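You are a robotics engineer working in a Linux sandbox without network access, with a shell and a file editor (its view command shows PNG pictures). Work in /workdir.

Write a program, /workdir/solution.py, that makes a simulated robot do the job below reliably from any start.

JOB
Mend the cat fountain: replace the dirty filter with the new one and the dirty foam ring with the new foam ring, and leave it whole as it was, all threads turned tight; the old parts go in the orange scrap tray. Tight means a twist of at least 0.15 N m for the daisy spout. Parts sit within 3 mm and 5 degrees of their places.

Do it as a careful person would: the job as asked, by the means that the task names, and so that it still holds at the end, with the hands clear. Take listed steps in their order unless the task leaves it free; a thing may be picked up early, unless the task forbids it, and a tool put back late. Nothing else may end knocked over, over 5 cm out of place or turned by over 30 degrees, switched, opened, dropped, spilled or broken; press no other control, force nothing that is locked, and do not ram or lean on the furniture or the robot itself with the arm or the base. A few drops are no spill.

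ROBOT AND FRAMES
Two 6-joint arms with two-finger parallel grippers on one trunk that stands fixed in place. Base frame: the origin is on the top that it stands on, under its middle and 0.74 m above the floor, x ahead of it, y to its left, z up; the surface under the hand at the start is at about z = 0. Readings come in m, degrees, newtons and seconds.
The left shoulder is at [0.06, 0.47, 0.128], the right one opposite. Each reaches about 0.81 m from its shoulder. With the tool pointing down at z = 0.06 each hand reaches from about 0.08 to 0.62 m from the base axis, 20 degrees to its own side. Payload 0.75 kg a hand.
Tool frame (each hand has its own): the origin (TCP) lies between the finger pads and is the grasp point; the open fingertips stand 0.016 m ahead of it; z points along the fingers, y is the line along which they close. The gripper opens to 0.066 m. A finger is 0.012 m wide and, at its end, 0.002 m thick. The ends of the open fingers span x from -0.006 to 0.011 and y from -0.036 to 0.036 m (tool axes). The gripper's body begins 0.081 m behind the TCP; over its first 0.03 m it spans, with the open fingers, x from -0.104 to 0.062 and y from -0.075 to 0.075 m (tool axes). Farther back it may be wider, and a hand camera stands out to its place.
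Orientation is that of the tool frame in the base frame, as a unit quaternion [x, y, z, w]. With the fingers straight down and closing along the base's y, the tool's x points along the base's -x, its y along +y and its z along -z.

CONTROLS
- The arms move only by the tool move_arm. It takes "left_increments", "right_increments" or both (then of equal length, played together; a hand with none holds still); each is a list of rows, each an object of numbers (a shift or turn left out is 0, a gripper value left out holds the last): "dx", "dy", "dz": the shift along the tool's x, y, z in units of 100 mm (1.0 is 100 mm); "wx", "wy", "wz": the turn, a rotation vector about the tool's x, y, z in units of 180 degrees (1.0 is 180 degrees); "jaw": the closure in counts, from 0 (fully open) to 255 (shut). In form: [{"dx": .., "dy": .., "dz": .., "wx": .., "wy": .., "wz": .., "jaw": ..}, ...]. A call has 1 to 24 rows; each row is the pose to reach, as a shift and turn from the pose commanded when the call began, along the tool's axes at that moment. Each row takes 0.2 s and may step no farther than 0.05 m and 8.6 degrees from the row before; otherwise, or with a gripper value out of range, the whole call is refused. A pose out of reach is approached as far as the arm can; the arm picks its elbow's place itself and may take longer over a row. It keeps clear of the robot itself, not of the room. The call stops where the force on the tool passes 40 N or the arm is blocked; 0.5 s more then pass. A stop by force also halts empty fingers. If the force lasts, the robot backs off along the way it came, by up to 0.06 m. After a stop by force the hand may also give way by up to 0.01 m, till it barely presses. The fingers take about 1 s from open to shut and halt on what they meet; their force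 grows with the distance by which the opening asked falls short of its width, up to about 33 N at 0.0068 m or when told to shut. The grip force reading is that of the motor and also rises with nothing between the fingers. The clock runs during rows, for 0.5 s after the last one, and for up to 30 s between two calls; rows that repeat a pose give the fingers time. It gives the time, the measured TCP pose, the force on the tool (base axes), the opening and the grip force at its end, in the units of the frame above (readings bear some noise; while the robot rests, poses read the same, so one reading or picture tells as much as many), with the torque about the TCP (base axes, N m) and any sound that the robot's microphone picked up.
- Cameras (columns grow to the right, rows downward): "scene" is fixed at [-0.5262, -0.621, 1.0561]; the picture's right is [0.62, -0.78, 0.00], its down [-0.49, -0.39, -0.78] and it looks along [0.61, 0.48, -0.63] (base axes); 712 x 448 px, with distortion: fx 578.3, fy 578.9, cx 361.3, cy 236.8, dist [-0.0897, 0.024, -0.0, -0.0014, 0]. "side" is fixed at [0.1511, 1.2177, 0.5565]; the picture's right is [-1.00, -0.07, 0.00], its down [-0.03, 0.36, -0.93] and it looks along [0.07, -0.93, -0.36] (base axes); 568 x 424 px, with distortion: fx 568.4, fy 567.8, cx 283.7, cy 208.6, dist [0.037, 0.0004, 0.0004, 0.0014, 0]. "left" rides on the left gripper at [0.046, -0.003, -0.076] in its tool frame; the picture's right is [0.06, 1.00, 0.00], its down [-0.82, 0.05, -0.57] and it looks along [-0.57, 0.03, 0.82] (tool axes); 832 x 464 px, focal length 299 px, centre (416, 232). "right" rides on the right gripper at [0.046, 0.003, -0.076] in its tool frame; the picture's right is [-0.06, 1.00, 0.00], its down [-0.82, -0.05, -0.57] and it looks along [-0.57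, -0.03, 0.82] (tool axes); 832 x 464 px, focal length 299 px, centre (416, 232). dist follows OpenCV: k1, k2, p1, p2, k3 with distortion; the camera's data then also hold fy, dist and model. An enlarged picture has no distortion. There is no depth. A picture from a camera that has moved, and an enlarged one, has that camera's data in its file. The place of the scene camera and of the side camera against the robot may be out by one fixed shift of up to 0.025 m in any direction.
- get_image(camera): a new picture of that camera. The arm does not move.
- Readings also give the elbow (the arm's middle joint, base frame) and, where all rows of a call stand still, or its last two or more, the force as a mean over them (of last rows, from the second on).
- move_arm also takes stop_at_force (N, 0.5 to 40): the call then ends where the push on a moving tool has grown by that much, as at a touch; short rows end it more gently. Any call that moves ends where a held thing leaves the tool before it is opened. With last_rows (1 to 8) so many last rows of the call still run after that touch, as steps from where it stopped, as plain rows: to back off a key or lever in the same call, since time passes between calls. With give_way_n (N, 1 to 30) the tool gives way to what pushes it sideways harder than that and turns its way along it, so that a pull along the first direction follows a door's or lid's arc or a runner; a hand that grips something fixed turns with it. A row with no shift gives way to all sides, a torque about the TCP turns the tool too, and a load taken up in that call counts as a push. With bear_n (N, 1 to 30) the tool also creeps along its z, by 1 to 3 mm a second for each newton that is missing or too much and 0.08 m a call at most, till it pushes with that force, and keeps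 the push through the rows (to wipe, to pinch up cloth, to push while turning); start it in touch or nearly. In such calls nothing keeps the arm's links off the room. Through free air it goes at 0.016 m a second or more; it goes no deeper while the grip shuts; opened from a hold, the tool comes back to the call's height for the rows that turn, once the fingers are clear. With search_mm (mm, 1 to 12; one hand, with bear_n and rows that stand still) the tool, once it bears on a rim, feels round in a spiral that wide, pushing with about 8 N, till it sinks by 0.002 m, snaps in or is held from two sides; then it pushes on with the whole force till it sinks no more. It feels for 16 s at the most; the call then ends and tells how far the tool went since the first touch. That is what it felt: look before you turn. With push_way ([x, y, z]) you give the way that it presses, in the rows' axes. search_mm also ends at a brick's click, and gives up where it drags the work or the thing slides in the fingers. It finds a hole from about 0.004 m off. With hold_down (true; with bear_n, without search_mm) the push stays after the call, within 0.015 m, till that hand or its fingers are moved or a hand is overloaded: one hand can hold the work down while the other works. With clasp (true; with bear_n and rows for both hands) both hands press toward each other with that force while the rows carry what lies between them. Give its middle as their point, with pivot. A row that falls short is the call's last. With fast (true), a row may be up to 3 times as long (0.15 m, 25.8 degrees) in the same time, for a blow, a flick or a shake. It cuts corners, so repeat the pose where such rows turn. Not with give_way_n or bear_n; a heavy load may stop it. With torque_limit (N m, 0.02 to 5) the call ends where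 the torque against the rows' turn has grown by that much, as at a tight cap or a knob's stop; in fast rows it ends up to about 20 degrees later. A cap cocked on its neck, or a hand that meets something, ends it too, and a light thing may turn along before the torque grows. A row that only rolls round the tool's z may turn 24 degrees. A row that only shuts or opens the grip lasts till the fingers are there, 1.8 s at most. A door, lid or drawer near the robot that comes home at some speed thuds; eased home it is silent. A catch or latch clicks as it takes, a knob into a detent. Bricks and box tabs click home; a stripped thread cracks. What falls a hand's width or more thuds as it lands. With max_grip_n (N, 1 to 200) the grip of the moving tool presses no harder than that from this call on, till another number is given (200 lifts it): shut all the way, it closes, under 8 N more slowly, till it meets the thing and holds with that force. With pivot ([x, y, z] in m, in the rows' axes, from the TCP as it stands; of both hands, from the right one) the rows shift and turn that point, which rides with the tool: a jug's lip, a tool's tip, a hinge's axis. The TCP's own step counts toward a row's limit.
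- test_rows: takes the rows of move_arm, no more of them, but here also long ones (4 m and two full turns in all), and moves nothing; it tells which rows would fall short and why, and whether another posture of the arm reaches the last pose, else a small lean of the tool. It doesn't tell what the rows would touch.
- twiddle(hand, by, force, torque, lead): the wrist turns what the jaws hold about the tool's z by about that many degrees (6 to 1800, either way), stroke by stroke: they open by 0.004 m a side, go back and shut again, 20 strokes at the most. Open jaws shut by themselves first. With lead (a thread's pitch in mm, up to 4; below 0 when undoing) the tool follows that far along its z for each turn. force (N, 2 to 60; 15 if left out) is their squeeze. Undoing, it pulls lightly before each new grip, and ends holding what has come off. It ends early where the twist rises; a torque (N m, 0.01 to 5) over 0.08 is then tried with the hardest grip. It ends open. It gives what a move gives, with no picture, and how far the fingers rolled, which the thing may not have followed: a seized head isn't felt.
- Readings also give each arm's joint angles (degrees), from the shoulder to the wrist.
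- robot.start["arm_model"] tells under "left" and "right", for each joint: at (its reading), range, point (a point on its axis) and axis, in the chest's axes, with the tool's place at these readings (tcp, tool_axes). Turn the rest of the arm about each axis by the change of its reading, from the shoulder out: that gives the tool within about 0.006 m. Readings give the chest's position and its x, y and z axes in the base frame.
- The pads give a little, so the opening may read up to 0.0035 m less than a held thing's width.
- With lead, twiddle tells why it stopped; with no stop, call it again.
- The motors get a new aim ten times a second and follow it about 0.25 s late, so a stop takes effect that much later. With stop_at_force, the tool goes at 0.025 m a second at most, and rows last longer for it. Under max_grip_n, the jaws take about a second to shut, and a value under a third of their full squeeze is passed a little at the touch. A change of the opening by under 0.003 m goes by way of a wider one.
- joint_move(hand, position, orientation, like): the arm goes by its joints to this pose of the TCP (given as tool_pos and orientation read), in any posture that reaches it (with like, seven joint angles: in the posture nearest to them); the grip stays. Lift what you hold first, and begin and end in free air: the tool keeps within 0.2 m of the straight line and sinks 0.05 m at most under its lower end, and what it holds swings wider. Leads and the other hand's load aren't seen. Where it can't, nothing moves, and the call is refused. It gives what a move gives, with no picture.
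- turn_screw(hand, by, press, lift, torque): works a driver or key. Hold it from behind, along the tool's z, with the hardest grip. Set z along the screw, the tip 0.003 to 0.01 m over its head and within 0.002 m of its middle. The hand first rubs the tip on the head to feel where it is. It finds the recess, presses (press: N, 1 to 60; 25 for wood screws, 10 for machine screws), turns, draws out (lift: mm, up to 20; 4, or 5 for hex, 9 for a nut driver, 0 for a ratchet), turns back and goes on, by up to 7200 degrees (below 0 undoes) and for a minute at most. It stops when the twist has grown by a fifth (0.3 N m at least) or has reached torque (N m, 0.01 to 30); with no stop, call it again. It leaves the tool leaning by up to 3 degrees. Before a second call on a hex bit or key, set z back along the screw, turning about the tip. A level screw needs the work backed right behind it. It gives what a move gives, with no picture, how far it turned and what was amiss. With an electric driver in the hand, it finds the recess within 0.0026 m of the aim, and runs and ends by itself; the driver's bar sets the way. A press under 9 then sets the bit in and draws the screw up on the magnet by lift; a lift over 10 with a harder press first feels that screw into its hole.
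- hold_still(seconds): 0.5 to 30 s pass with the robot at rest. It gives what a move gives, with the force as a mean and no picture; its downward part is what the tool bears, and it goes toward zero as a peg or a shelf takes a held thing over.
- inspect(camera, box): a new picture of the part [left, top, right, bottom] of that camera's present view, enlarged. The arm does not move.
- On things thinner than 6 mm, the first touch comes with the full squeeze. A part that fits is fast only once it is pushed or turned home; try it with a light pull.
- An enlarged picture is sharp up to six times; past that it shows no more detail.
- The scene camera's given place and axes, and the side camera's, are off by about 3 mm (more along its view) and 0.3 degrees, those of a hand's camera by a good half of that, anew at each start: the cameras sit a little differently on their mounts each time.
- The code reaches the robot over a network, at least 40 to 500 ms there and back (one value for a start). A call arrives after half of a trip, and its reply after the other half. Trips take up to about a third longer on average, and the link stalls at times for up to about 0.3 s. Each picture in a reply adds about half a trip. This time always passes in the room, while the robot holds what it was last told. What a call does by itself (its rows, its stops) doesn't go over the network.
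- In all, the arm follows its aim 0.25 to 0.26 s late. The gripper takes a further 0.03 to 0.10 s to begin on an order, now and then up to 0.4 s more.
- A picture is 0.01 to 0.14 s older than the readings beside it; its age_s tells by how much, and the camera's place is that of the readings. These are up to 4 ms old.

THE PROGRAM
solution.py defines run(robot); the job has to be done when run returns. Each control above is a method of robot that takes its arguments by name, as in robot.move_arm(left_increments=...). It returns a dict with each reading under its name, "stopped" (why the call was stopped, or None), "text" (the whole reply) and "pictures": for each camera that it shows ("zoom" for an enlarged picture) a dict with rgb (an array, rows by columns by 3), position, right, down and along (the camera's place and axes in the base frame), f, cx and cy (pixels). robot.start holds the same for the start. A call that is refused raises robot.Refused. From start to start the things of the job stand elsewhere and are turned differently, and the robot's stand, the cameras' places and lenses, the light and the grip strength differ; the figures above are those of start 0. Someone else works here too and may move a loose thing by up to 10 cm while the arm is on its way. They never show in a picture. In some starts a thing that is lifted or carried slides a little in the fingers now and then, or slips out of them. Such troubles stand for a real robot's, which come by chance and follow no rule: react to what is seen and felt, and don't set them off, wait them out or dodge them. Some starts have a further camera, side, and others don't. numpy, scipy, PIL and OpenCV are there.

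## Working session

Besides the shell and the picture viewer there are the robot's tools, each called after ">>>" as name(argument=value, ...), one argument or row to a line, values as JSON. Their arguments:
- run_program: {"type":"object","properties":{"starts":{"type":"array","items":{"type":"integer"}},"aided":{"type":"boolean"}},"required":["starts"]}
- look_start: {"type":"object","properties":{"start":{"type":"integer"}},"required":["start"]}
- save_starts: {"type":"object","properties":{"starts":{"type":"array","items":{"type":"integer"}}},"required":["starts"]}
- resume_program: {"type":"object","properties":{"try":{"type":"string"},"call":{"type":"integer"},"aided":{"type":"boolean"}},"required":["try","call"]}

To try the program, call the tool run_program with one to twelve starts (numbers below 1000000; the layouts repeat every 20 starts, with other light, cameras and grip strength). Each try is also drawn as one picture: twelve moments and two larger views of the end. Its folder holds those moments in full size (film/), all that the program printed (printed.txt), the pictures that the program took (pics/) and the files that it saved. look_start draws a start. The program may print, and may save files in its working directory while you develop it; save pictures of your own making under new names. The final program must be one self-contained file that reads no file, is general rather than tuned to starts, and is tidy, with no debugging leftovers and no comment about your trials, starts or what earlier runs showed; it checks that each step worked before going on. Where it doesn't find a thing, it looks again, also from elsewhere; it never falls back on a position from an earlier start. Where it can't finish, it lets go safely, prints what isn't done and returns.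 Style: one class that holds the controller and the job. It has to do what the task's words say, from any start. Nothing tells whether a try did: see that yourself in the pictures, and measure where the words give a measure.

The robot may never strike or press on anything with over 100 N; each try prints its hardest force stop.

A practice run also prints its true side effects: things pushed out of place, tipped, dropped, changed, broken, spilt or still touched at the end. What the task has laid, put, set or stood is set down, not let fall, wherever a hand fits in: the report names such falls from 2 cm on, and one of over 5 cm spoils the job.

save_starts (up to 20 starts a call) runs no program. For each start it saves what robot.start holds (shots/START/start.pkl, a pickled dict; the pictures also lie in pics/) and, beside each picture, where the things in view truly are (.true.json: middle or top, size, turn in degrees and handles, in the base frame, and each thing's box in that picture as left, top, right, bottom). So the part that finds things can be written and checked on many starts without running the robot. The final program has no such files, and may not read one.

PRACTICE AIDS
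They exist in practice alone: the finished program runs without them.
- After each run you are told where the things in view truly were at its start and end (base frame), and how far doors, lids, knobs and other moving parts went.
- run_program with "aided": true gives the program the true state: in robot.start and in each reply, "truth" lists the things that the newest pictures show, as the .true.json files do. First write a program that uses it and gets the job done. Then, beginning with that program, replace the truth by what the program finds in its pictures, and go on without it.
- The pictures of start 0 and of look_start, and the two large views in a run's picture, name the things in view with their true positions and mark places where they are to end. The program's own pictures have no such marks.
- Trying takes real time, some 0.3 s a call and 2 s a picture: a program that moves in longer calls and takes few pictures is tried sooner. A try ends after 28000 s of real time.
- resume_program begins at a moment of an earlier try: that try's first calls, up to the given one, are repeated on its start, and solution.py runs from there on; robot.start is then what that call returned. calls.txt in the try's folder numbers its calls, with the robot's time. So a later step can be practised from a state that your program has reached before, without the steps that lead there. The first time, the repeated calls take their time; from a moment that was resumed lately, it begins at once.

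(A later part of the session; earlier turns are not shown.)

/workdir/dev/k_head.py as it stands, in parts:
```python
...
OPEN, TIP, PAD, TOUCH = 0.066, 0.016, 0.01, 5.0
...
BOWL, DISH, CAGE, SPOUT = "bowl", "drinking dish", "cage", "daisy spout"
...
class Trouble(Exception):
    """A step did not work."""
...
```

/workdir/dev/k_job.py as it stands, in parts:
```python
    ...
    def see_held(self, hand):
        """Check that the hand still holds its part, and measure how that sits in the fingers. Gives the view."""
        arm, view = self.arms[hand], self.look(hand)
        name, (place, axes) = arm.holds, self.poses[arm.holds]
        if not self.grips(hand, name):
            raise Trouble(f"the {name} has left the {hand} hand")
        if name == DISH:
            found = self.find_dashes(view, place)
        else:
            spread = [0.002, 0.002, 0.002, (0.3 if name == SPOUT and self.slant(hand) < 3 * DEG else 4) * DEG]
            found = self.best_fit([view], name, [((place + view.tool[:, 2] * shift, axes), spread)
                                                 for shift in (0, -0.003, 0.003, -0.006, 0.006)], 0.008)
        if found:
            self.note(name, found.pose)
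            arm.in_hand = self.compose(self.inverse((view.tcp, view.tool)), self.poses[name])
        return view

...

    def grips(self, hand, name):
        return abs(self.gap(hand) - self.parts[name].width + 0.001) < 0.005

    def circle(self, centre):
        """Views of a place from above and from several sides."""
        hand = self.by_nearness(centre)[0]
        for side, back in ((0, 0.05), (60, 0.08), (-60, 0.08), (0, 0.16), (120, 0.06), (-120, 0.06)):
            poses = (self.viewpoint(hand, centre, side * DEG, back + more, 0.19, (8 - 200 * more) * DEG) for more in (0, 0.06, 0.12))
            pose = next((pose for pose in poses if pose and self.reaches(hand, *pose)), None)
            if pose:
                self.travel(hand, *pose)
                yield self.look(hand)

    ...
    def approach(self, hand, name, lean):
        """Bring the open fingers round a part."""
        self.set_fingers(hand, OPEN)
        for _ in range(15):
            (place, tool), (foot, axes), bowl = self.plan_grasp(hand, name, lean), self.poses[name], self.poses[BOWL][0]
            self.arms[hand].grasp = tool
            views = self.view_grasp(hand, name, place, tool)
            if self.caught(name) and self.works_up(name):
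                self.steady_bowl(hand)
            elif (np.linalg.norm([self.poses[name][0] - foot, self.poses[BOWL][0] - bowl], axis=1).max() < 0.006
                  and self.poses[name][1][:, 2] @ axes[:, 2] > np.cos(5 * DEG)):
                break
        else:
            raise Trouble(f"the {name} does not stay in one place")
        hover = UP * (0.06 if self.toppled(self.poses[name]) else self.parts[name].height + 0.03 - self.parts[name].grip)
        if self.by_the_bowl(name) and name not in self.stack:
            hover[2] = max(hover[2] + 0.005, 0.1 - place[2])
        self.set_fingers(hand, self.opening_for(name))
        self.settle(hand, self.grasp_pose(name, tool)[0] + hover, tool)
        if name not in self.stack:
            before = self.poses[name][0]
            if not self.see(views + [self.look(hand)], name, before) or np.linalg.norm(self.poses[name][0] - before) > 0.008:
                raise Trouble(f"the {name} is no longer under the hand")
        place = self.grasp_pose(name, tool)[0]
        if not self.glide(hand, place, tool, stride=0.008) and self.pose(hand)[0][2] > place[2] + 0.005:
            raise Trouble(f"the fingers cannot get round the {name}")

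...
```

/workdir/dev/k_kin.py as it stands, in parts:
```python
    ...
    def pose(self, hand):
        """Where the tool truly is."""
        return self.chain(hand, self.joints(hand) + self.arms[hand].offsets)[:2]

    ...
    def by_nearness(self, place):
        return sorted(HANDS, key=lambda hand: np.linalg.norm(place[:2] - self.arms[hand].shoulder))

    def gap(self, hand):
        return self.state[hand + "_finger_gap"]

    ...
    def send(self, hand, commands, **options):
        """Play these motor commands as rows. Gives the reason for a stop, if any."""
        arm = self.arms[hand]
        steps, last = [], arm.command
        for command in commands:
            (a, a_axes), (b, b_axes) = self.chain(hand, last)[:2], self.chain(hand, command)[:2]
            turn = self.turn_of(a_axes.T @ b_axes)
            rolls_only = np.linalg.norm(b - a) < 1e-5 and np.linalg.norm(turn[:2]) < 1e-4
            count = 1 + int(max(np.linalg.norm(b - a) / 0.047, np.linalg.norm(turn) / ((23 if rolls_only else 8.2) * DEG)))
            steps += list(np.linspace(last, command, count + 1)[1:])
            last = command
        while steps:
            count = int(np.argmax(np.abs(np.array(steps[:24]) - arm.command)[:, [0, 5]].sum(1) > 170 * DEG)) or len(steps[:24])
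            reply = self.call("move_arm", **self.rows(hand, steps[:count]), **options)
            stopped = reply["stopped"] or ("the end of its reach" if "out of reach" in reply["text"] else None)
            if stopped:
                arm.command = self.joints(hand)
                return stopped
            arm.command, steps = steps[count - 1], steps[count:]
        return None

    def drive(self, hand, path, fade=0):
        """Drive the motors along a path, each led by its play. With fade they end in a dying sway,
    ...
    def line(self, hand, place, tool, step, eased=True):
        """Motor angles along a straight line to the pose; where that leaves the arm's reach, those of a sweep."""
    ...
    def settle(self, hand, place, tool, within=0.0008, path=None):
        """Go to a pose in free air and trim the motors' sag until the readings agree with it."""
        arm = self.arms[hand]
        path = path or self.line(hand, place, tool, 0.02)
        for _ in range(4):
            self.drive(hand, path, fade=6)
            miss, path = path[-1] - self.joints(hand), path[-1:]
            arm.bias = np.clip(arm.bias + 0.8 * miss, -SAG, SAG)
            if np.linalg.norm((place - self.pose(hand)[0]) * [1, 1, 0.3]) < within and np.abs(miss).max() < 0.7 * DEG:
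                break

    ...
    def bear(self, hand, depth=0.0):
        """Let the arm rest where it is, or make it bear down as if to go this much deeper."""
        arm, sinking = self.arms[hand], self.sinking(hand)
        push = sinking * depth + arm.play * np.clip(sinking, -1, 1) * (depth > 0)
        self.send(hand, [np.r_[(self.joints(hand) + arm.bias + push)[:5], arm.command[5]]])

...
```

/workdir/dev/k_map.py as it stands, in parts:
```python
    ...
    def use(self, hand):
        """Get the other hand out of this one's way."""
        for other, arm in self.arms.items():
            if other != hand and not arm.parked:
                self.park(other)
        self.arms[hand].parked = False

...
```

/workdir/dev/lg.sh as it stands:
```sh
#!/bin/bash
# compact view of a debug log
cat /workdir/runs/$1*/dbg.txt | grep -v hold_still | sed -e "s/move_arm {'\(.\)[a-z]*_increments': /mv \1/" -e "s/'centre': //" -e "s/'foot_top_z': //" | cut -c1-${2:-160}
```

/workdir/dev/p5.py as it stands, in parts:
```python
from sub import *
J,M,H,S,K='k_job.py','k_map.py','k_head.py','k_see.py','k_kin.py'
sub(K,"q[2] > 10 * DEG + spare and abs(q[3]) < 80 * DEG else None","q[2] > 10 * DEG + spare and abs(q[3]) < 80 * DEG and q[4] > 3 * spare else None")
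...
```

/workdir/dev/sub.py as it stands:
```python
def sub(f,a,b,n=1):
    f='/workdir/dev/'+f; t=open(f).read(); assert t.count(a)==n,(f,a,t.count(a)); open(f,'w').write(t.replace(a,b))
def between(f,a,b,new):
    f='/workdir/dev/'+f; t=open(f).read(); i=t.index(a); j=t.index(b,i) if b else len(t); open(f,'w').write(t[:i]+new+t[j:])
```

```bash
cd /workdir/dev; ./lg.sh 041_start328 165 | awk '/^@ STEP 8/{p=1} p' | grep -E "^(@|>|  easiest|  in_hand|  %|  ~ see True new foam|#.*(gap [0-5]))" | head -75
```

```text
@ STEP 8 put on the new foam ring #421 t=650 cpu=74 07:51
> pick left new foam ring t=650
> approach left new foam ring t=650
  easiest left new foam ring [92. 84. 37.] yaw -83 z [ 0.08 -0.19 -0.98] crowd 1.12
  ~ see True new foam ring [92.5 82.9 24.3] lean 5.7 err [-2.5 -0.1  3.3] true tilt 6 yaw -98.0
> steady_bowl left t=666
  easiest left bowl [183.  93. 100.] yaw -90 z [ 0.  0. -1.] crowd 0.00
#439 t=668 mv l2, 'max_grip_n': 200} p [ 92.2  84.  133.2] tilt [  4.6 -10.8] yaw -84 F [1.0, 0.5, -6.8] Mz -0.05 gap 29.8 0.1 
#440 t=672 mv l13} p [181.   93.3 129.8] tilt [-0.1  0.8] yaw -90 F [2.8, -9.4, 0.8] Mz 0.01 gap 29.8 0.1 
#441 t=674 mv l8} p [182.4  93.3 134. ] tilt [-0.1  0.2] yaw -90 F [-2.0, 3.9, -5.4] Mz 0.01 gap 29.8 0.1 
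#442 t=675 mv l2} p [182.9  92.2 128.9] tilt [ 0.1 -0.6] yaw -90 F [0.2, -2.1, 6.5] Mz 0.03 gap 29.8 0.0 
#443 t=676 mv l2} p [182.9  92.7 120.4] tilt [-0.  -0.1] yaw -90 F [1.0, -2.6, 5.3] Mz 0.0 gap 29.8 0.0 
#444 t=677 mv l2} p [182.3  93.2 111.7] tilt [-0.   0.1] yaw -90 F [0.3, -2.0, 5.5] Mz 0.02 gap 29.8 0.1 
#445 t=678 mv l2} p [182.5  93.4 103.4] tilt [-0.2  0.4] yaw -90 F [0.8, -2.0, 5.2] Mz -0.04 gap 29.8 0.0 
#446 t=679 mv l1} p [182.8  93.5  98.5] tilt [0.1 0. ] yaw -90 F [1.6, -4.0, 5.3] Mz -0.04 gap 29.8 0.0 
#447 t=681 mv l2, 'max_grip_n': 8} p [183.   94.1  97.6] tilt [0.1 0.1] yaw -90 F [2.0, -2.9, 6.0] Mz -0.04 gap 11.3 8.7 
#449 t=713 mv l2, 'max_grip_n': 200} p [183.1  94.3  97.5] tilt [0.2 0. ] yaw -90 F [-1.3, 5.4, 0.1] Mz 0.1 gap 30.4 0.0 
#450 t=714 mv l2} p [183.6  93.8 135.7] tilt [0.2 0. ] yaw -90 F [0.4, 1.3, -6.9] Mz -0.03 gap 30.4 0.1 
  easiest left new foam ring [91. 87. 40.] yaw -263 z [ 0.11 -0.21 -0.97] crowd 0.94
  ~ see True new foam ring [91.5 82.8 39.8] lean 6.8 err [-1.5 -0.2  2.8] true tilt 7 yaw -98.0
> steady_bowl left t=728
  easiest left bowl [184.  92. 100.] yaw -90 z [ 0.  0. -1.] crowd 0.00
#466 t=730 mv l2, 'max_grip_n': 200} p [ 91.7  87.4 136.6] tilt [  6.5 -12.5] yaw -263 F [-0.5, -11.9, 1.1] Mz 0.02 gap 30.1 0.0 
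#467 t=736 mv l24} p [171.2  89.7 136.1] tilt [ 1.6 -1.4] yaw -113 F [-4.3, 11.8, -3.9] Mz -0.02 gap 30.1 0.1 
#468 t=739 mv l12} p [183.8  91.8 133.2] tilt [-0.1  0.2] yaw -90 F [-0.8, 0.3, -3.4] Mz 0.0 gap 30.1 0.3 
#469 t=740 mv l2} p [183.8  92.1 128. ] tilt [0.1 0. ] yaw -90 F [1.8, -1.8, 5.1] Mz 0.0 gap 30.1 0.0 
#470 t=741 mv l2} p [183.6  92.1 118.5] tilt [ 0.2 -0.1] yaw -90 F [2.6, -1.9, 5.2] Mz -0.05 gap 30.1 0.0 
#471 t=742 mv l2} p [183.7  91.8 111.1] tilt [0.1 0. ] yaw -90 F [1.4, -2.0, 5.7] Mz 0.0 gap 30.1 0.1 
#472 t=743 mv l2} p [183.6  92.9 103.2] tilt [-0.2  0.1] yaw -90 F [0.7, -2.4, 5.9] Mz 0.05 gap 30.1 0.0 
#473 t=744 mv l1} p [183.6  92.2 100. ] tilt [-0.  -0.1] yaw -90 F [1.1, -1.9, 5.4] Mz 0.0 gap 30.1 0.2 
#474 t=746 mv l2, 'max_grip_n': 8} p [183.1  92.3  98.7] tilt [0.1 0.1] yaw -90 F [0.4, -2.3, 9.0] Mz 0.04 gap 11.2 10.2 
#476 t=778 mv l2, 'max_grip_n': 200} p [182.6  92.8  97.2] tilt [-0.   0.2] yaw -90 F [-2.5, 8.5, -1.1] Mz 0.0 gap 30.4 0.2 
#477 t=779 mv l2} p [182.9  93.1 135.4] tilt [0.1 0.2] yaw -90 F [-0.3, 1.1, -7.9] Mz -0.01 gap 30.4 0.1 
  easiest left new foam ring [89. 87. 56.] yaw -264 z [ 0.13 -0.21 -0.97] crowd 0.97
  ~ see True new foam ring [90.7 83.1 51.4] lean 6.3 err [-1.3  1.1  1.4] true tilt 5 yaw -98.0
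> steady_bowl left t=793
  easiest left bowl [183.  93. 100.] yaw -90 z [ 0.  0. -1.] crowd 0.00
#493 t=795 mv l2, 'max_grip_n': 200} p [ 89.4  89.1 137.7] tilt [  7.5 -12.5] yaw -263 F [-0.1, -13.4, 0.8] Mz 0.02 gap 29.9 0.0 
#494 t=801 mv l24} p [170.8  91.9 135.7] tilt [ 1.6 -1. ] yaw -113 F [-4.1, 12.0, -3.5] Mz -0.07 gap 29.9 0.0 
#495 t=804 mv l12} p [183.2  93.4 133.7] tilt [0.1 0.2] yaw -90 F [-0.3, 0.4, -1.2] Mz -0.03 gap 29.9 0.1 
#496 t=805 mv l2} p [183.4  92.8 128. ] tilt [ 0.2 -0.2] yaw -90 F [-0.7, -2.1, 6.0] Mz -0.01 gap 29.9 0.1 
#497 t=806 mv l2} p [183.1  93.6 119.6] tilt [-0.   0.1] yaw -90 F [0.7, -1.7, 5.3] Mz 0.03 gap 29.9 0.0 
#498 t=807 mv l2} p [183.2  93.2 111.2] tilt [-0.   0.1] yaw -90 F [-0.2, -2.2, 4.9] Mz 0.06 gap 29.9 0.1 
#499 t=808 mv l2} p [183.3  93.1 104.1] tilt [-0.1  0.2] yaw -90 F [1.3, -2.9, 5.5] Mz 0.04 gap 29.9 0.1 
#500 t=809 mv l1} p [183.   93.7  99.7] tilt [-0.   0.1] yaw -90 F [0.8, -2.9, 5.8] Mz 0.03 gap 29.9 0.0 
#501 t=812 mv l2, 'max_grip_n': 8} p [183.2  94.5  97.4] tilt [-0.   0.1] yaw -90 F [-1.8, 7.1, -0.5] Mz -0.01 gap 11.5 7.6 
#503 t=843 mv l2, 'max_grip_n': 200} p [183.   94.4  97.2] tilt [-0.1  0.3] yaw -90 F [-0.1, -2.0, 4.0] Mz 0.0 gap 30.5 0.0 
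#504 t=844 mv l2} p [184.   95.1 137.7] tilt [-0.   0.1] yaw -90 F [-0.7, 0.0, -7.1] Mz -0.01 gap 30.5 0.1 
  easiest left new foam ring [89. 86. 68.] yaw -264 z [ 0.13 -0.15 -0.98] crowd 1.47
  ~ see True new foam ring [90.6 83.  57.9] lean 8.8 err [-1.4  1.   1.9] true tilt 5 yaw -98.0
> steady_bowl left t=858
  easiest left bowl [184.  92. 100.] yaw -90 z [ 0.  0. -1.] crowd 0.00
#520 t=860 mv l2, 'max_grip_n': 200} p [ 88.4  86.9 137.3] tilt [ 7.2 -9.1] yaw -264 F [-0.6, -12.1, 0.5] Mz 0.04 gap 30.1 0.0 
#521 t=866 mv l24} p [170.2  89.9 135.6] tilt [ 1.3 -0.7] yaw -113 F [-5.8, 11.9, -4.3] Mz -0.06 gap 30.1 0.1 
#522 t=869 mv l12} p [183.6  90.9 133.1] tilt [-0.   0.1] yaw -90 F [3.5, -11.7, 1.8] Mz 0.02 gap 30.1 0.1 
#523 t=871 mv l8} p [182.6  93.2 134.2] tilt [-0.   0.1] yaw -90 F [2.9, -6.9, 0.5] Mz -0.01 gap 30.1 0.1 
#524 t=874 mv l8} p [183.4  92.5 134.6] tilt [-0.1  0. ] yaw -90 F [0.0, -2.4, -3.3] Mz 0.02 gap 30.1 0.0 
#525 t=875 mv l2} p [183.9  92.8 127.9] tilt [ 0.1 -0.2] yaw -90 F [1.9, -2.5, 6.1] Mz -0.03 gap 30.1 0.1 
#526 t=876 mv l2} p [183.7  92.2 119.9] tilt [-0.1  0.2] yaw -90 F [0.0, -2.0, 5.3] Mz 0.05 gap 30.1 0.0 
#527 t=877 mv l2} p [183.5  92.5 112.3] tilt [-0.  -0.2] yaw -90 F [-0.7, -1.9, 4.9] Mz 0.01 gap 30.1 0.1 
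#528 t=878 mv l2} p [183.5  92.2 103.9] tilt [-0.   0.1] yaw -90 F [0.5, -1.6, 6.2] Mz 0.03 gap 30.1 0.1 
#529 t=879 mv l1} p [183.5  93.2  99.5] tilt [0.1 0. ] yaw -90 F [-0.3, -2.1, 5.0] Mz -0.03 gap 30.1 0.0 
#530 t=882 mv l2, 'max_grip_n': 8} p [183.2  94.7  96.6] tilt [-0.3  0.2] yaw -90 F [0.6, -4.3, 7.2] Mz -0.01 gap 11.6 7.3 
#532 t=913 mv l2, 'max_grip_n': 200} p [183.6  95.   96.6] tilt [-0.   0.2] yaw -90 F [-3.0, 6.8, -1.6] Mz 0.03 gap 30.3 0.0 
#533 t=914 mv l2} p [184.4  93.  137.8] tilt [ 0.1 -0.2] yaw -90 F [-0.7, -0.1, -8.1] Mz -0.01 gap 30.3 0.0 
  easiest left new foam ring [88. 86. 74.] yaw -264 z [ 0.17 -0.16 -0.97] crowd 1.54
  ~ see True new foam ring [90.3 83.1 62.8] lean 8.4 err [-0.7  0.1  2.8] true tilt 7 yaw -99.0
> steady_bowl left t=929
  easiest left bowl [184.  92. 100.] yaw -90 z [ 0.  0. -1.] crowd 0.00
#549 t=931 mv l2, 'max_grip_n': 200} p [ 87.9  87.  137.1] tilt [ 9.7 -9.4] yaw -264 F [-0.6, -14.0, 1.5] Mz 0.04 gap 30.1 0.2 
#550 t=936 mv l24} p [171.1  90.8 136.2] tilt [ 1.8 -0.6] yaw -113 F [-2.9, 7.8, -1.0] Mz -0.02 gap 30.1 0.0 
#551 t=940 mv l12} p [184.6  92.4 134.9] tilt [-0.1  0.2] yaw -90 F [2.8, -6.8, -1.5] Mz 0.04 gap 30.1 0.0 
#552 t=941 mv l2} p [184.5  92.6 128.5] tilt [ 0.  -0.2] yaw -90 F [0.8, -1.5, 4.6] Mz -0.03 gap 30.1 0.1 
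#553 t=942 mv l2} p [184.4  92.5 119.3] tilt [-0.1  0. ] yaw -90 F [1.2, -1.9, 4.7] Mz -0.01 gap 30.1 0.0 
#554 t=943 mv l2} p [183.8  91.9 111.1] tilt [-0.3  0.3] yaw -90 F [0.9, -2.3, 4.8] Mz -0.02 gap 30.1 0.2 
```

```bash
cd /workdir/dev; for r in 308 328; do echo == $r; ./lg.sh 041_start$r 175 | awk '/^@ STEP 8/{p=1} p' | grep -E "^(  ~ see True new foam)" | head -9;  ./lg.sh 041_start$r 175 | awk '/^@ LOOSE new foam/{p=1} p' | head -16; done
```

```text
== 308
  ~ see True new foam ring [93.4 80.9 26.1] lean 5.3 err [-1.6 -1.1  3.1] true tilt 6 yaw -98.0
  ~ see True new foam ring [92.4 79.9 42. ] lean 6.7 err [-0.6 -2.1  3. ] true tilt 7 yaw -99.0
  ~ see True new foam ring [91.  80.5 52.4] lean 5.2 err [-1.  -1.5  1.4] true tilt 5 yaw -98.0
  ~ see True new foam ring [90.6 80.5 58.8] lean 4.7 err [-1.4 -1.5  1.8] true tilt 5 yaw -98.0
  ~ see True new foam ring [90.4 80.5 63.1] lean 6.8 err [-0.6 -1.5  3.1] true tilt 7 yaw -99.0
  ~ see True new foam ring [90.3 81.3 63.3] lean 7.6 err [-0.7 -0.7  2.3] true tilt 7 yaw -99.0
  ~ see True new foam ring [90.5 81.2 63.8] lean 7.5 err [-0.5 -0.8  2.8] true tilt 7 yaw -99.0
  ~ see True new foam ring [90.3 81.2 63.9] lean 8.1 err [-0.7 -0.8  2.9] true tilt 7 yaw -99.0
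  ~ see True new foam ring [46.3 66.  -1.7] lean 0.1 err [-2.7 -0.  -1.7] true tilt 180 yaw -10.0
@ LOOSE new foam ring #596
#597 t=1050 mv l1} p [88.9 84.4 85.9] tilt [ 8.6 -9.9] yaw -264 F [0.3, 0.2, -7.7] Mz -0.04 gap 66.1 0.1 
  glide True [ 0.2 -1.3  0.2]
  % pull 7.7
#598 t=1051 mv l1} p [88.6 84.9 83.3] tilt [ 8.5 -9.7] yaw -265 F [-0.5, -2.0, 5.9] Mz 0.01 gap 66.1 0.0 
#599 t=1052 mv l1} p [89.5 85.4 79. ] tilt [ 8.5 -9.7] yaw -265 F [-0.3, -2.8, 5.5] Mz 0.07 gap 66.1 0.0 
  glide True [ 0.8 -0.3  0.3]
#600 t=1053 mv l2, 'max_grip_n': 15} p [88.8 85.9 77.4] tilt [ 8.5 -9.7] yaw -265 F [-3.9, -3.5, 5.3] Mz 0.09 gap 49.7 13.0 
#601 t=1054 mv l1} p [88.8 86.9 77.7] tilt [ 8.5 -9.2] yaw -265 F [0.1, 0.4, -14.4] Mz -0.04 gap 50.0 13.4 
#602 t=1055 mv l1} p [89.2 86.8 80.9] tilt [ 8.5 -8.8] yaw -264 F [1.9, -0.3, -14.8] Mz -0.02 gap 50.2 13.5 
#603 t=1056 mv l1} p [89.4 87.3 84.3] tilt [ 8.6 -9.6] yaw -264 F [1.7, -14.5, -5.7] Mz 0.19 gap 50.3 13.8 
  glide True [ 0.6  1.5 -0. ]
  % pull 14.8
  % bowl [0.186, 0.092, 0.047] 0 -55.0 ring [0.092, 0.066, 0.093] 29 in [19. -2.  7.] z 95.1 gap 45.9 -0.6
#606 t=1088 mv l1} p [ 87.4  84.6 104.5] tilt [  8.8 -12.3] yaw -265 F [0.0, -0.1, -7.8] Mz 0.01 gap 45.9 15.4 
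  glide True [-0.3 -1.2  2.4]
== 328
  ~ see True new foam ring [92.5 82.9 24.3] lean 5.7 err [-2.5 -0.1  3.3] true tilt 6 yaw -98.0
  ~ see True new foam ring [91.5 82.8 39.8] lean 6.8 err [-1.5 -0.2  2.8] true tilt 7 yaw -98.0
  ~ see True new foam ring [90.7 83.1 51.4] lean 6.3 err [-1.3  1.1  1.4] true tilt 5 yaw -98.0
  ~ see True new foam ring [90.6 83.  57.9] lean 8.8 err [-1.4  1.   1.9] true tilt 5 yaw -98.0
  ~ see True new foam ring [90.3 83.1 62.8] lean 8.4 err [-0.7  0.1  2.8] true tilt 7 yaw -99.0
  ~ see True new foam ring [90.4 83.5 62.6] lean 7.7 err [-1.6  0.5  1.6] true tilt 7 yaw -99.0
  ~ see True new foam ring [90.5 83.1 63. ] lean 8.6 err [-1.5  1.1  2. ] true tilt 7 yaw -99.0
  ~ see True new foam ring [90.6 83.1 63. ] lean 8.6 err [-1.4  1.1  2. ] true tilt 7 yaw -99.0
  ~ see True new foam ring [88.3 78.4 65. ] lean 9.8 err [-0.7  0.4  3. ] true tilt 7 yaw -96.0
@ LOOSE new foam ring #607
#608 t=1073 mv l1} p [87.6 86.7 87.4] tilt [ 8.4 -8.8] yaw -264 F [1.0, 0.2, -8.7] Mz -0.04 gap 65.8 0.1 
  glide True [-0.4 -0.2  1.2]
  % pull 8.7
#609 t=1074 mv l2} p [87.4 87.2 82.9] tilt [ 8.4 -8.7] yaw -264 F [-1.5, -1.3, 5.1] Mz 0.06 gap 65.8 0.1 
#610 t=1075 mv l1} p [88.4 88.2 77.8] tilt [ 8.4 -8.2] yaw -264 F [-0.4, 1.1, 4.2] Mz 0.02 gap 65.8 0.1 
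  glide True [ 0.4  1.2 -1.4]
#611 t=1076 mv l2, 'max_grip_n': 15} p [87.6 88.2 77.1] tilt [ 8.2 -8.2] yaw -264 F [-1.1, 0.4, 4.3] Mz -0.06 gap 49.7 13.7 
#612 t=1077 mv l1} p [87.6 89.2 77.8] tilt [ 8.3 -7.8] yaw -264 F [0.9, 0.5, -12.6] Mz -0.1 gap 49.9 14.0 
#613 t=1078 mv l1} p [88.3 88.8 80.8] tilt [ 8.3 -7.6] yaw -264 F [1.5, -0.2, -14.2] Mz 0.04 gap 50.0 14.4 
#614 t=1079 mv l1} p [87.6 89.4 82.4] tilt [ 8.  -7.9] yaw -264 F [1.5, -14.0, -7.6] Mz 0.08 gap 50.0 15.3 
#615 t=1080 mv l1} p [86.7 87.1 85.7] tilt [ 8.1 -8.3] yaw -264 F [1.1, -0.5, -11.9] Mz 0.1 gap 50.1 14.7 
  glide True [-0.9 -1.1  1.6]
  % pull 14.2
  % bowl [0.185, 0.093, 0.047] 0 -61.0 ring [0.09, 0.078, 0.074] 7 in [ 2. -3. 22.] z 94.3 gap 50.1 -3.6
#618 t=1112 mv l1} p [82.9 84.2 97.2] tilt [ 7.8 -9.6] yaw -263 F [-0.3, -4.7, -10.5] Mz 0.17 gap 50.1 14.8 
```

```bash
cd /workdir/dev; ctx(){ ./lg.sh $1 ${4:-150} | grep -B$3 -A1 "TROUBLE.*#$2 "; }; echo 317; ctx 041_start317 549 22; echo; echo 318; ctx 041_start318 527 16; echo; echo 314; ctx 041_start314 361 16
```

```text
317
  ~ see True dirty filter [179.8  16.4  -1.8] lean 0.1 err [ 3.8 -1.6 -1.8] true tilt 0 yaw -39.0
> pick right dirty filter t=543
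> approach right dirty filter t=543
#360 t=545 mv r2, 'max_grip_n': 200} p [ 273.5 -469.8  279.1] tilt [0.3 1.4] yaw 1 F [0.4, -0.2, -0.7] Mz 0.02 gap 66.1 0.0 
  easiest right dirty filter [186.  10.  15.] yaw -44 z [-0.55  0.53 -0.64] crowd 9.35
#536 t=595 mv l16} p [277.8 468.2 285.2] tilt [ 1.7 -1.1] yaw -0 F [10.2, -1.0, 5.2] Mz -0.04 gap 65.9 0.0 
#537 t=600 mv r21} p [185.6   8.9 135.2] tilt [-31.5  30.4] yaw -44 F [-8.0, -13.0, -0.2] Mz 0.32 gap 66.1 0.1 
#539 look right
  fit dirty filter 1 1 ('sup 0.87 n 101 like 0.55', [179.6, 17.7, -3.5], '0.1')
  ~ see True dirty filter [179.6  17.7  -3.5] lean 0.1 err [ 3.6 -0.3 -3.5] true tilt 0 yaw -39.0
#540 t=603 mv r1} p [185.7  10.  135.9] tilt [-31.5  30.5] yaw -44 F [-7.1, -9.8, 0.2] Mz -0.19 gap 66.1 0.1 
#541 t=604 mv r2, 'max_grip_n': 200} p [185.7  10.1 135.9] tilt [-31.4  30.6] yaw -44 F [-6.8, -7.9, 0.0] Mz -0.2 gap 66.1 0.1 
#542 t=607 mv r14} p [186.2   8.6  33.2] tilt [-31.8  30. ] yaw -44 F [0.3, 0.0, -2.8] Mz 0.04 gap 66.1 0.0 
#543 t=610 mv r8} p [186.   11.9  36.3] tilt [-31.7  30.3] yaw -44 F [1.1, 2.8, -4.3] Mz -0.17 gap 66.1 0.1 
#545 look right
  fit dirty filter 2 1 ('sup 0.80 n 202 like 0.83', [179.4, 18.0, -3.5], '0.7')
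  ~ see True dirty filter [179.4  18.   -3.5] lean 0.7 err [ 3.4 -0.  -3.5] true tilt 0 yaw -39.0
#546 t=613 mv r2} p [186.9  12.7  34.9] tilt [-31.3  30.8] yaw -44 F [1.7, 2.8, 4.9] Mz 0.31 gap 66.1 0.0 
#547 t=614 mv r2} p [186.1  12.1  23.2] tilt [-31.5  30.6] yaw -44 F [2.1, 2.2, 4.8] Mz 0.21 gap 66.1 0.1 
#548 t=615 mv r2} p [187.2  12.4  19.2] tilt [-31.6  30.9] yaw -45 F [1.3, -1.8, 16.1] Mz -0.06 gap 66.1 0.1 
#549 t=616 mv r1} p [187.   12.9  19.9] tilt [-31.6  31.1] yaw -44 F [3.8, 5.5, -3.0] Mz 0.0 gap 66.1 0.1 
  glide False [0.9 1.2 6.5]
@ TROUBLE in approach #549 Trouble('the fingers cannot get round the dirty filter')
@ RETRY

318
#516 look right
  fit dirty filter 1 1 ('sup 0.87 n 101 like 0.65', [140.5, 31.6, -3.2], '0.1')
  ~ see True dirty filter [140.5  31.6  -3.2] lean 0.1 err [-6.5  1.6 -3.2] true tilt 0 yaw -135.0
#517 t=655 mv r1} p [148.2  17.5 123. ] tilt [-25.1  33.7] yaw -54 F [-0.6, -2.1, -7.8] Mz -0.28 gap 66.1 0.0 
#518 t=656 mv r1} p [145.   19.3 126.2] tilt [-25.8  34.4] yaw -53 F [5.1, 11.3, -1.4] Mz 0.05 gap 66.1 0.1 
#519 t=657 mv r2, 'max_grip_n': 200} p [144.7  19.  125.6] tilt [-25.8  34.4] yaw -53 F [5.6, 10.6, -1.4] Mz 0.25 gap 66.1 0.1 
#520 t=661 mv r14} p [148.6  23.9  40.8] tilt [-25.1  35.4] yaw -54 F [-2.7, -5.1, 8.6] Mz -0.2 gap 66.1 0.0 
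#521 t=663 mv r8} p [149.   25.2  42.2] tilt [-25.4  35.8] yaw -54 F [-4.1, -8.0, 11.9] Mz -0.34 gap 66.1 0.1 
#522 t=666 mv r8} p [148.2  25.9  42.7] tilt [-25.5  36. ] yaw -54 F [0.8, -0.7, 13.5] Mz -0.11 gap 66.1 0.0 
#523 t=668 mv r8} p [147.   26.2  42.7] tilt [-25.5  35.9] yaw -54 F [1.3, -0.9, 18.4] Mz -0.28 gap 66.1 0.2 
#525 look right
  fit dirty filter 2 1 ('sup 0.67 n 202 like 0.81', [139.7, 32.0, -2.2], '0.6')
  ~ see True dirty filter [139.7  32.   -2.2] lean 0.6 err [-7.3  2.  -2.2] true tilt 0 yaw -135.0
#526 t=671 mv r2} p [147.5  27.8  43.1] tilt [-25.1  36.6] yaw -54 F [4.0, -0.1, 33.9] Mz -0.43 gap 66.1 0.1 
#527 t=672 mv r1} p [147.5  27.9  43.4] tilt [-25.   36.7] yaw -54 F [1.8, -1.0, 16.9] Mz -0.18 gap 66.1 0.1 
  glide False [ 2.5  3.2 28.7]
@ TROUBLE in approach #527 Trouble('the fingers cannot get round the dirty filter')
@ RETRY

314
  fit bowl 1 1 ('sup 0.94 n 49 like 1.00', [413.4, 52.0, -0.2], '0.0')
  ~ see True dirty foam ring [413.4  52.   30. ] lean 0.0 err [ 3.4 -2.   0. ] true tilt 0 yaw -94.0
#349 t=620 mv r1} p [414.3  51.2 139.2] tilt [11.5 16.4] yaw 56 F [-8.0, -13.8, -6.5] Mz 0.04 gap 66.0 0.0 
#350 t=622 mv r2, 'max_grip_n': 200} p [414.1  51.6 139.9] tilt [11.5 16.6] yaw 56 F [-1.7, -4.0, -2.9] Mz 0.0 gap 66.0 0.0 
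#351 t=626 mv r15} p [412.8  49.5  74.5] tilt [10.9 15.3] yaw 56 F [-3.4, -4.7, -2.5] Mz 0.04 gap 66.0 0.0 
#352 t=628 mv r10} p [412.6  50.1  78.1] tilt [11.3 16.4] yaw 56 F [8.9, 14.6, 2.9] Mz -0.02 gap 66.0 0.0 
#353 t=631 mv r10} p [416.1  50.6  80.3] tilt [11.  16.3] yaw 56 F [6.4, 7.7, 1.7] Mz -0.03 gap 66.0 0.0 
#354 t=634 mv r10} p [411.5  49.5  72.1] tilt [10.5 15.6] yaw 56 F [8.0, 11.3, 0.1] Mz 0.01 gap 66.0 0.1 
#355 t=635 mv r2} p [411.8  50.3  68.7] tilt [10.8 16. ] yaw 56 F [3.5, 5.8, 5.2] Mz 0.0 gap 66.0 0.0 
#356 t=636 mv r2} p [412.2  50.6  60.6] tilt [11.  16.2] yaw 56 F [1.5, 1.8, 5.5] Mz -0.01 gap 66.0 0.1 
#357 t=638 mv r1} p [412.6  50.7  54.5] tilt [11.  16.4] yaw 56 F [1.7, 4.0, 5.5] Mz -0.07 gap 66.0 0.1 
#358 t=639 mv r1} p [412.8  53.2  55.2] tilt [11.3 16.8] yaw 56 F [-12.0, -18.1, -1.4] Mz -0.02 gap 66.0 0.1 
#359 t=640 mv r1} p [412.4  47.6  47.5] tilt [10.9 15.9] yaw 56 F [0.7, 1.5, 2.5] Mz 0.06 gap 66.0 0.1 
  glide True [-0.1 -3.1 -4.9]
#360 t=641 mv r2, 'max_grip_n': 15} p [410.4  46.8  47.7] tilt [10.4 15.5] yaw 56 F [-8.8, -11.3, 5.2] Mz -0.05 gap 56.1 14.8 
#361 t=642 mv r2, 'max_grip_n': 200} p [412.1  46.1  45.7] tilt [10.5 15.5] yaw 56 F [4.9, 7.9, 6.0] Mz 0.03 gap 63.8 0.1 
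@ TROUBLE in pick #361 Trouble('the fingers missed the dirty foam ring')
@ RETRY
```

```bash
cd /workdir/dev; ./lg.sh 041_start333 150 | awk '/^@ STEP 12/{p=1} p' | grep -E "^(@|>|  easiest|  in_hand|  LOWER|  ~ )" | head -60; python3 t26.py 041 2>&1 | tail -15
```

```text
@ STEP 12 put on the daisy spout #679 t=987 cpu=70 07:56
> pick left daisy spout t=987
> approach left daisy spout t=987
  easiest left daisy spout [241. 182.  54.] yaw -253 z [ 0.  0. -1.] crowd 0.00
  ~ see True daisy spout [240.8 181.8  -0.6] lean 0.2 err [-3.2  0.8 -0.6] true tilt 0 yaw -174.0
  ~ see False daisy spout [240.8 181.8  -0.6] lean 0.2 err [34.8 46.8 -0.6] true tilt 180 yaw 50.0
@ TROUBLE in approach #689 Trouble('the daisy spout is no longer under the hand')
@ RETRY
> search bowl t=1010
  ~ see True bowl [ 78.4 250.6   0. ] lean 0.0 err [-3.6 -0.4  0. ] true tilt 0 yaw -84.0
> pick left daisy spout t=1019
> approach left daisy spout t=1019
  easiest left daisy spout [241. 182.  53.] yaw -268 z [ 0.  0. -1.] crowd 0.00
  ~ see False daisy spout [240.8 181.8  -0.6] lean 0.2 err [34.8 46.8 -0.6] true tilt 180 yaw 50.0
> search daisy spout t=1031
  ~ see False daisy spout [240.8 181.8  -0.6] lean 0.2 err [34.8 46.8 -0.6] true tilt 180 yaw 50.0
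  ~ see False daisy spout [240.8 181.8  -0.6] lean 0.2 err [34.8 46.8 -0.6] true tilt 180 yaw 50.0
  ~ see False daisy spout [240.8 181.8  -0.6] lean 0.2 err [34.8 46.8 -0.6] true tilt 180 yaw 50.0
  ~ see False daisy spout [240.8 181.8  -0.6] lean 0.2 err [34.8 46.8 -0.6] true tilt 180 yaw 50.0
  ~ see False daisy spout [240.8 181.8  -0.6] lean 0.2 err [34.8 46.8 -0.6] true tilt 180 yaw 50.0
  ~ see False daisy spout [240.8 181.8  -0.6] lean 0.2 err [34.8 46.8 -0.6] true tilt 180 yaw 50.0
  easiest left daisy spout [208. 141.  20.] yaw 42 z [-0.48 -0.43 -0.77] crowd 0.00
  ~ see True daisy spout [202.7 135.2  60.6] lean 0.5 err [-3.3  0.2 60.6] true tilt 180 yaw 50.0
  ~ see True daisy spout [202.3 135.3  61.7] lean 1.8 err [-3.7  0.3 61.7] true tilt 180 yaw 50.0
  ~ held daisy spout [203.  132.8 192.8] lean 0.3 err [-2.   0.8 60.8] true tilt 180 yaw 57.0
  in_hand [ 31.    0.7 -22.3] [-36.6   0.1]
> set_down left t=1129
  easiest left daisy spout [250. 197.  38.] yaw -262 z [-0.1   0.76 -0.64] crowd 0.00
  ~ held daisy spout [253.  160.5 144.4] lean 89.3 err [  1.  -30.5  35.4] true tilt 90 yaw -170.0
  in_hand [ 31.    0.7 -22.5] [-35.9   0.1]
  LOWER -0.9
> release left t=1160
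  ~ see False daisy spout [253.8 160.5   0. ] lean 0.0 err [ -0.2 -14.5  25. ] true tilt 68 yaw -127.0
> search daisy spout t=1170
  ~ see False daisy spout [253.8 160.5   0. ] lean 0.0 err [ -0.2 -14.5  25. ] true tilt 68 yaw -127.0
  ~ see False daisy spout [253.8 160.5   0. ] lean 0.0 err [ -0.2 -14.5  25. ] true tilt 68 yaw -127.0
  ~ see False daisy spout [253.8 160.5   0. ] lean 0.0 err [ -0.2 -14.5  25. ] true tilt 68 yaw -127.0
  ~ see False daisy spout [253.8 160.5   0. ] lean 0.0 err [ -0.2 -14.5  25. ] true tilt 68 yaw -127.0
  ~ see False daisy spout [253.8 160.5   0. ] lean 0.0 err [ -0.2 -14.5  25. ] true tilt 68 yaw -127.0
  ~ see False daisy spout [253.8 160.5   0. ] lean 0.0 err [ -0.2 -14.5  25. ] true tilt 68 yaw -127.0
> pick left daisy spout t=1217
> approach left daisy spout t=1217
  easiest left daisy spout [248. 193.  36.] yaw -260 z [ 0.03 -0.17 -0.98] crowd 0.02
  ~ see True daisy spout [256.1 148.9   7.3] lean 65.8 err [  2.1 -26.1  32.3] true tilt 68 yaw -127.0
  ~ see True daisy spout [255.9 148.8   9.2] lean 65.5 err [  1.9 -26.2  34.2] true tilt 68 yaw -127.0
  ~ held daisy spout [253.1 147.9 137.5] lean 66.6 err [  2.1 -26.1  33.5] true tilt 68 yaw -127.0
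  in_hand [40.3  0.4 38.9] [-47.8   1.1]
> set_down left t=1262
  easiest left daisy spout [252. 183.  57.] yaw -266 z [-0.06  0.76 -0.64] crowd 0.00
  ~ held daisy spout [248.8 186.9 109.8] lean 6.4 err [-3.2 -2.1  4.8] true tilt 8 yaw -108.0
  in_hand [40.3  0.4 38.9] [-47.8   1.1]
  LOWER -0.0
> release left t=1288
  ~ see True daisy spout [250.9 186.6  -0.1] lean 0.0 err [-3.1  1.6 -0.1] true tilt 0 yaw -108.0
> pick left daisy spout t=1298
> approach left daisy spout t=1298
  easiest left daisy spout [251. 187.  54.] yaw -266 z [ 0.  0. -1.] crowd 0.00
  ~ see True daisy spout [250.8 185.4  -0.4] lean 0.2 err [-3.2  0.4 -0.4] true tilt 0 yaw -108.0
  ~ see True daisy spout [251.  185.5   0.3] lean 0.2 err [-3.   0.5  0.3] true tilt 0 yaw -108.0
  ~ held daisy spout [249.7 184.3 127. ] lean 1.0 err [-2.3  0.3  1. ] true tilt 1 yaw -108.0
041_start306 miss tilt 2 shift [ 2.5 -0.4] post [3.  0.4] foot [106.2   4.    0.5] [104.1   3.    0.6]
041_start308 miss tilt 0 shift [-1.  -0.6] post [ 0.7 -1.1] foot [107.1   1.   -0.8] [104.1   0.6  -1.3]
041_start308 HIT  tilt 1 shift [-0.7  0. ] post [-0.7 -1. ] foot [ 1.053e+02 -1.200e+00  1.000e-01] [101.1  -1.7  -0.8]
041_start314 HIT  tilt 1 shift [-1.5 -1.1] post [-0.4 -0.3] foot [106.5   0.6  -0.5] [ 1.027e+02 -8.000e-01  1.000e-01]
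041_start315 HIT  tilt 1 shift [-1.  -0.9] post [-0.3 -1. ] foot [107.4   0.3  -1.1] [ 1.046e+02  1.000e-01 -1.100e+00]
041_start317 HIT  tilt 1 shift [ 0.9 -0.5] post [ 0.6 -0.1] foot [1.056e+02 3.000e-01 1.000e-01] [103.2   0.8   0.3]
041_start318 HIT  tilt 1 shift [ 1.8 -0.1] post [2.4 0.1] foot [ 1.061e+02  1.200e+00 -1.000e-01] [103.7   1.3   0.2]
041_start320 HIT  tilt 1 shift [-1.7  0.6] post [-0.9  0.4] foot [105.5  -1.    0.4] [104.2  -1.1   0.4]
041_start321 HIT  tilt 0 shift [-0.5 -0. ] post [-0.5 -0.3] foot [105.5   0.9   0.5] [104.   -2.5   0.4]
041_start325 HIT  tilt 1 shift [0.6 1.5] post [0.5 1.1] foot [106.2   0.9   1. ] [102.7   0.4   0.8]
041_start328 HIT  tilt 0 shift [0.7 0.5] post [1.4 0.5] foot [ 1.082e+02  7.000e-01 -1.000e-01] [105.1   1.6   0. ]
041_start329 HIT  tilt 1 shift [-1.1  1.5] post [-0.3  0.9] foot [105.5  -0.2   0.8] [104.3  -0.4   0.8]
041_start333 HIT  tilt 1 shift [1.2 1.2] post [1.8 1.1] foot [106.3   2.2   0.4] [105.    1.8   1. ]
```

```bash
cd /workdir/dev; cat t23.py; python3 t23.py 2>&1 | tail -40
```

```text
import glob,pickle,sys,re,os,numpy as np
for d in sorted(glob.glob('/workdir/runs/0[123]*_start*')):
    fs=sorted(glob.glob(d+'/v/*.pkl'),key=lambda f:int(f.split('/')[-1][:-4]))
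    if len(fs)<40 or not os.path.exists(d+'/dbg.txt'): continue
    steps=[(int(m[2]),m[1]) for m in re.finditer(r'@ STEP \d+ (.*?) #(\d+)',open(d+'/dbg.txt').read())]
    last={}
    for f in fs:
        v=pickle.load(open(f,'rb'))
        for k,t in v.get('truth',{}).items():
            if 'centre' not in t: continue
            c=np.array(t['centre'])
            if k in last and np.linalg.norm((c-last[k])[:2])>.03 and abs(c[2]-last[k][2])<.003 and (c[2]<.05 or k in('leaflet','watering can')):
                print(os.path.basename(d),v['n'],k,last[k][:2],c[:2],[s for n,s in steps if n<=v['n']][-1:])
            last[k]=c
021_start3 588 new filter [0.068 0.289] [0.139 0.323] ['put on the new filter']
022_start19 365 new foam ring [0.298 0.17 ] [0.247 0.215] ['put on the new foam ring']
025_start111 548 drinking dish [0.326 0.303] [0.246 0.333] ['put on the drinking dish']
025_start112 318 dirty filter [0.233 0.02 ] [0.309 0.021] ['scrap the dirty filter']
025_start116 458 new foam ring [0.196 0.114] [0.225 0.091] ['put on the new foam ring']
030_start135 437 dirty foam ring [ 0.188 -0.011] [ 0.266 -0.064] ['scrap the dirty foam ring']
033_start200 406 new filter [0.217 0.347] [0.217 0.444] ['put on the new foam ring']
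035_start248 912 drinking dish [0.28  0.311] [0.246 0.384] ['put on the drinking dish']
035_start257 1197 new filter [ 0.116 -0.041] [0.104 0.011] ['put on the new filter']
038_start303 282 daisy spout [0.427 0.417] [0.485 0.441] []
```

```bash
cd /workdir/dev; cat > p6.py <<'EOF'
from sub import *
J,M,H,S,K='k_job.py','k_map.py','k_head.py','k_see.py','k_kin.py'
sub(K,'''        if stopped:
            raise Trouble(f"the {hand} hand met something ({stopped})")

''','''        self.check_grip(hand)
        if stopped:
            raise Trouble(f"the {hand} hand met something ({stopped})")

    def grips(self, hand, name):
        return abs(self.gap(hand) - self.parts[name].width + 0.001) < 0.005

    def check_grip(self, hand):
        name = self.arms[hand].holds
        if name and not self.grips(hand, name):
            raise Trouble(f"the {name} has left the {hand} hand")

''')
sub(J,'''    def grips(self, hand, name):
        return abs(self.gap(hand) - self.parts[name].width + 0.001) < 0.005

''','')
sub(J,'''        if not self.grips(hand, name):
            raise Trouble(f"the {name} has left the {hand} hand")
        if name == DISH:''','''        self.check_grip(hand)
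        if name == DISH:''')
sub(K,'''        path = path or self.line(hand, place, tool, 0.02)
        for _ in range(4):
            self.drive(hand, path, fade=6)
''','''        path, bias = path or self.line(hand, place, tool, 0.02), arm.bias
        for _ in range(4):
            self.drive(hand, path, fade=6)
            if self.state[hand + "_ft_force"][2] > 2.5 * TOUCH and self.pose(hand)[0][2] > place[2] + 0.002:
                arm.bias = bias
                self.bear(hand)
                raise Trouble(f"the {hand} hand has come down on something")
''')
sub(J,'''        """Bring the open fingers round a part."""
''','''        """Bring the open fingers round a part."""
        self.use(hand)
''')
sub(J,'''        hand = self.by_nearness(centre)[0]
        for side, back in''','''        hand = self.by_nearness(centre)[0]
        self.use(hand)
        for side, back in''')
EOF
python3 p6.py; cat > t31.py <<'EOF'
import glob,re,numpy as np
F=[]
for f in glob.glob('/workdir/runs/041_start*/dbg.txt')+glob.glob('/workdir/runs/03[568]_start*/dbg.txt'):
    for l in open(f):
        m=re.match(r"#(\d+) .*_increments': 8\} p \[(.*?)\].* F \[(.*?)\]",l)
        if m:
            fz=float(m[3].split(',')[2])
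            F.append(fz)
            if fz>9: print(f.split('/')[-2],m[1],m[2],m[3])
print(len(F),np.percentile(F,[1,50,99,99.9]))
EOF
python3 t31.py | tail -40; ls -d /workdir/runs/*start{16,116,136,216,36,56} 2>/dev/null
```

```text
041_start328 843 33.8 74.4 52.2 -3.6, -7.3, 9.2
041_start328 844 34.  74.7 52.2 -6.4, -5.4, 12.6
041_start328 845 34.6 75.2 52.  -7.8, -13.9, 20.6
041_start318 521 149.   25.2  42.2 -4.1, -8.0, 11.9
041_start318 522 148.2  25.9  42.7 0.8, -0.7, 13.5
041_start318 523 147.   26.2  42.7 1.3, -0.9, 18.4
035_start205 25 339.   24.5 192.8 13.7, 25.7, 9.1
3301 [-9.2  -2.6   6.   12.39]
/workdir/runs/015_start16
/workdir/runs/022_start16
/workdir/runs/024_start16
/workdir/runs/025_start116
/workdir/runs/026_start116
/workdir/runs/027_start116
/workdir/runs/028_start116
/workdir/runs/029_start116
/workdir/runs/030_start136
/workdir/runs/033_start216
```

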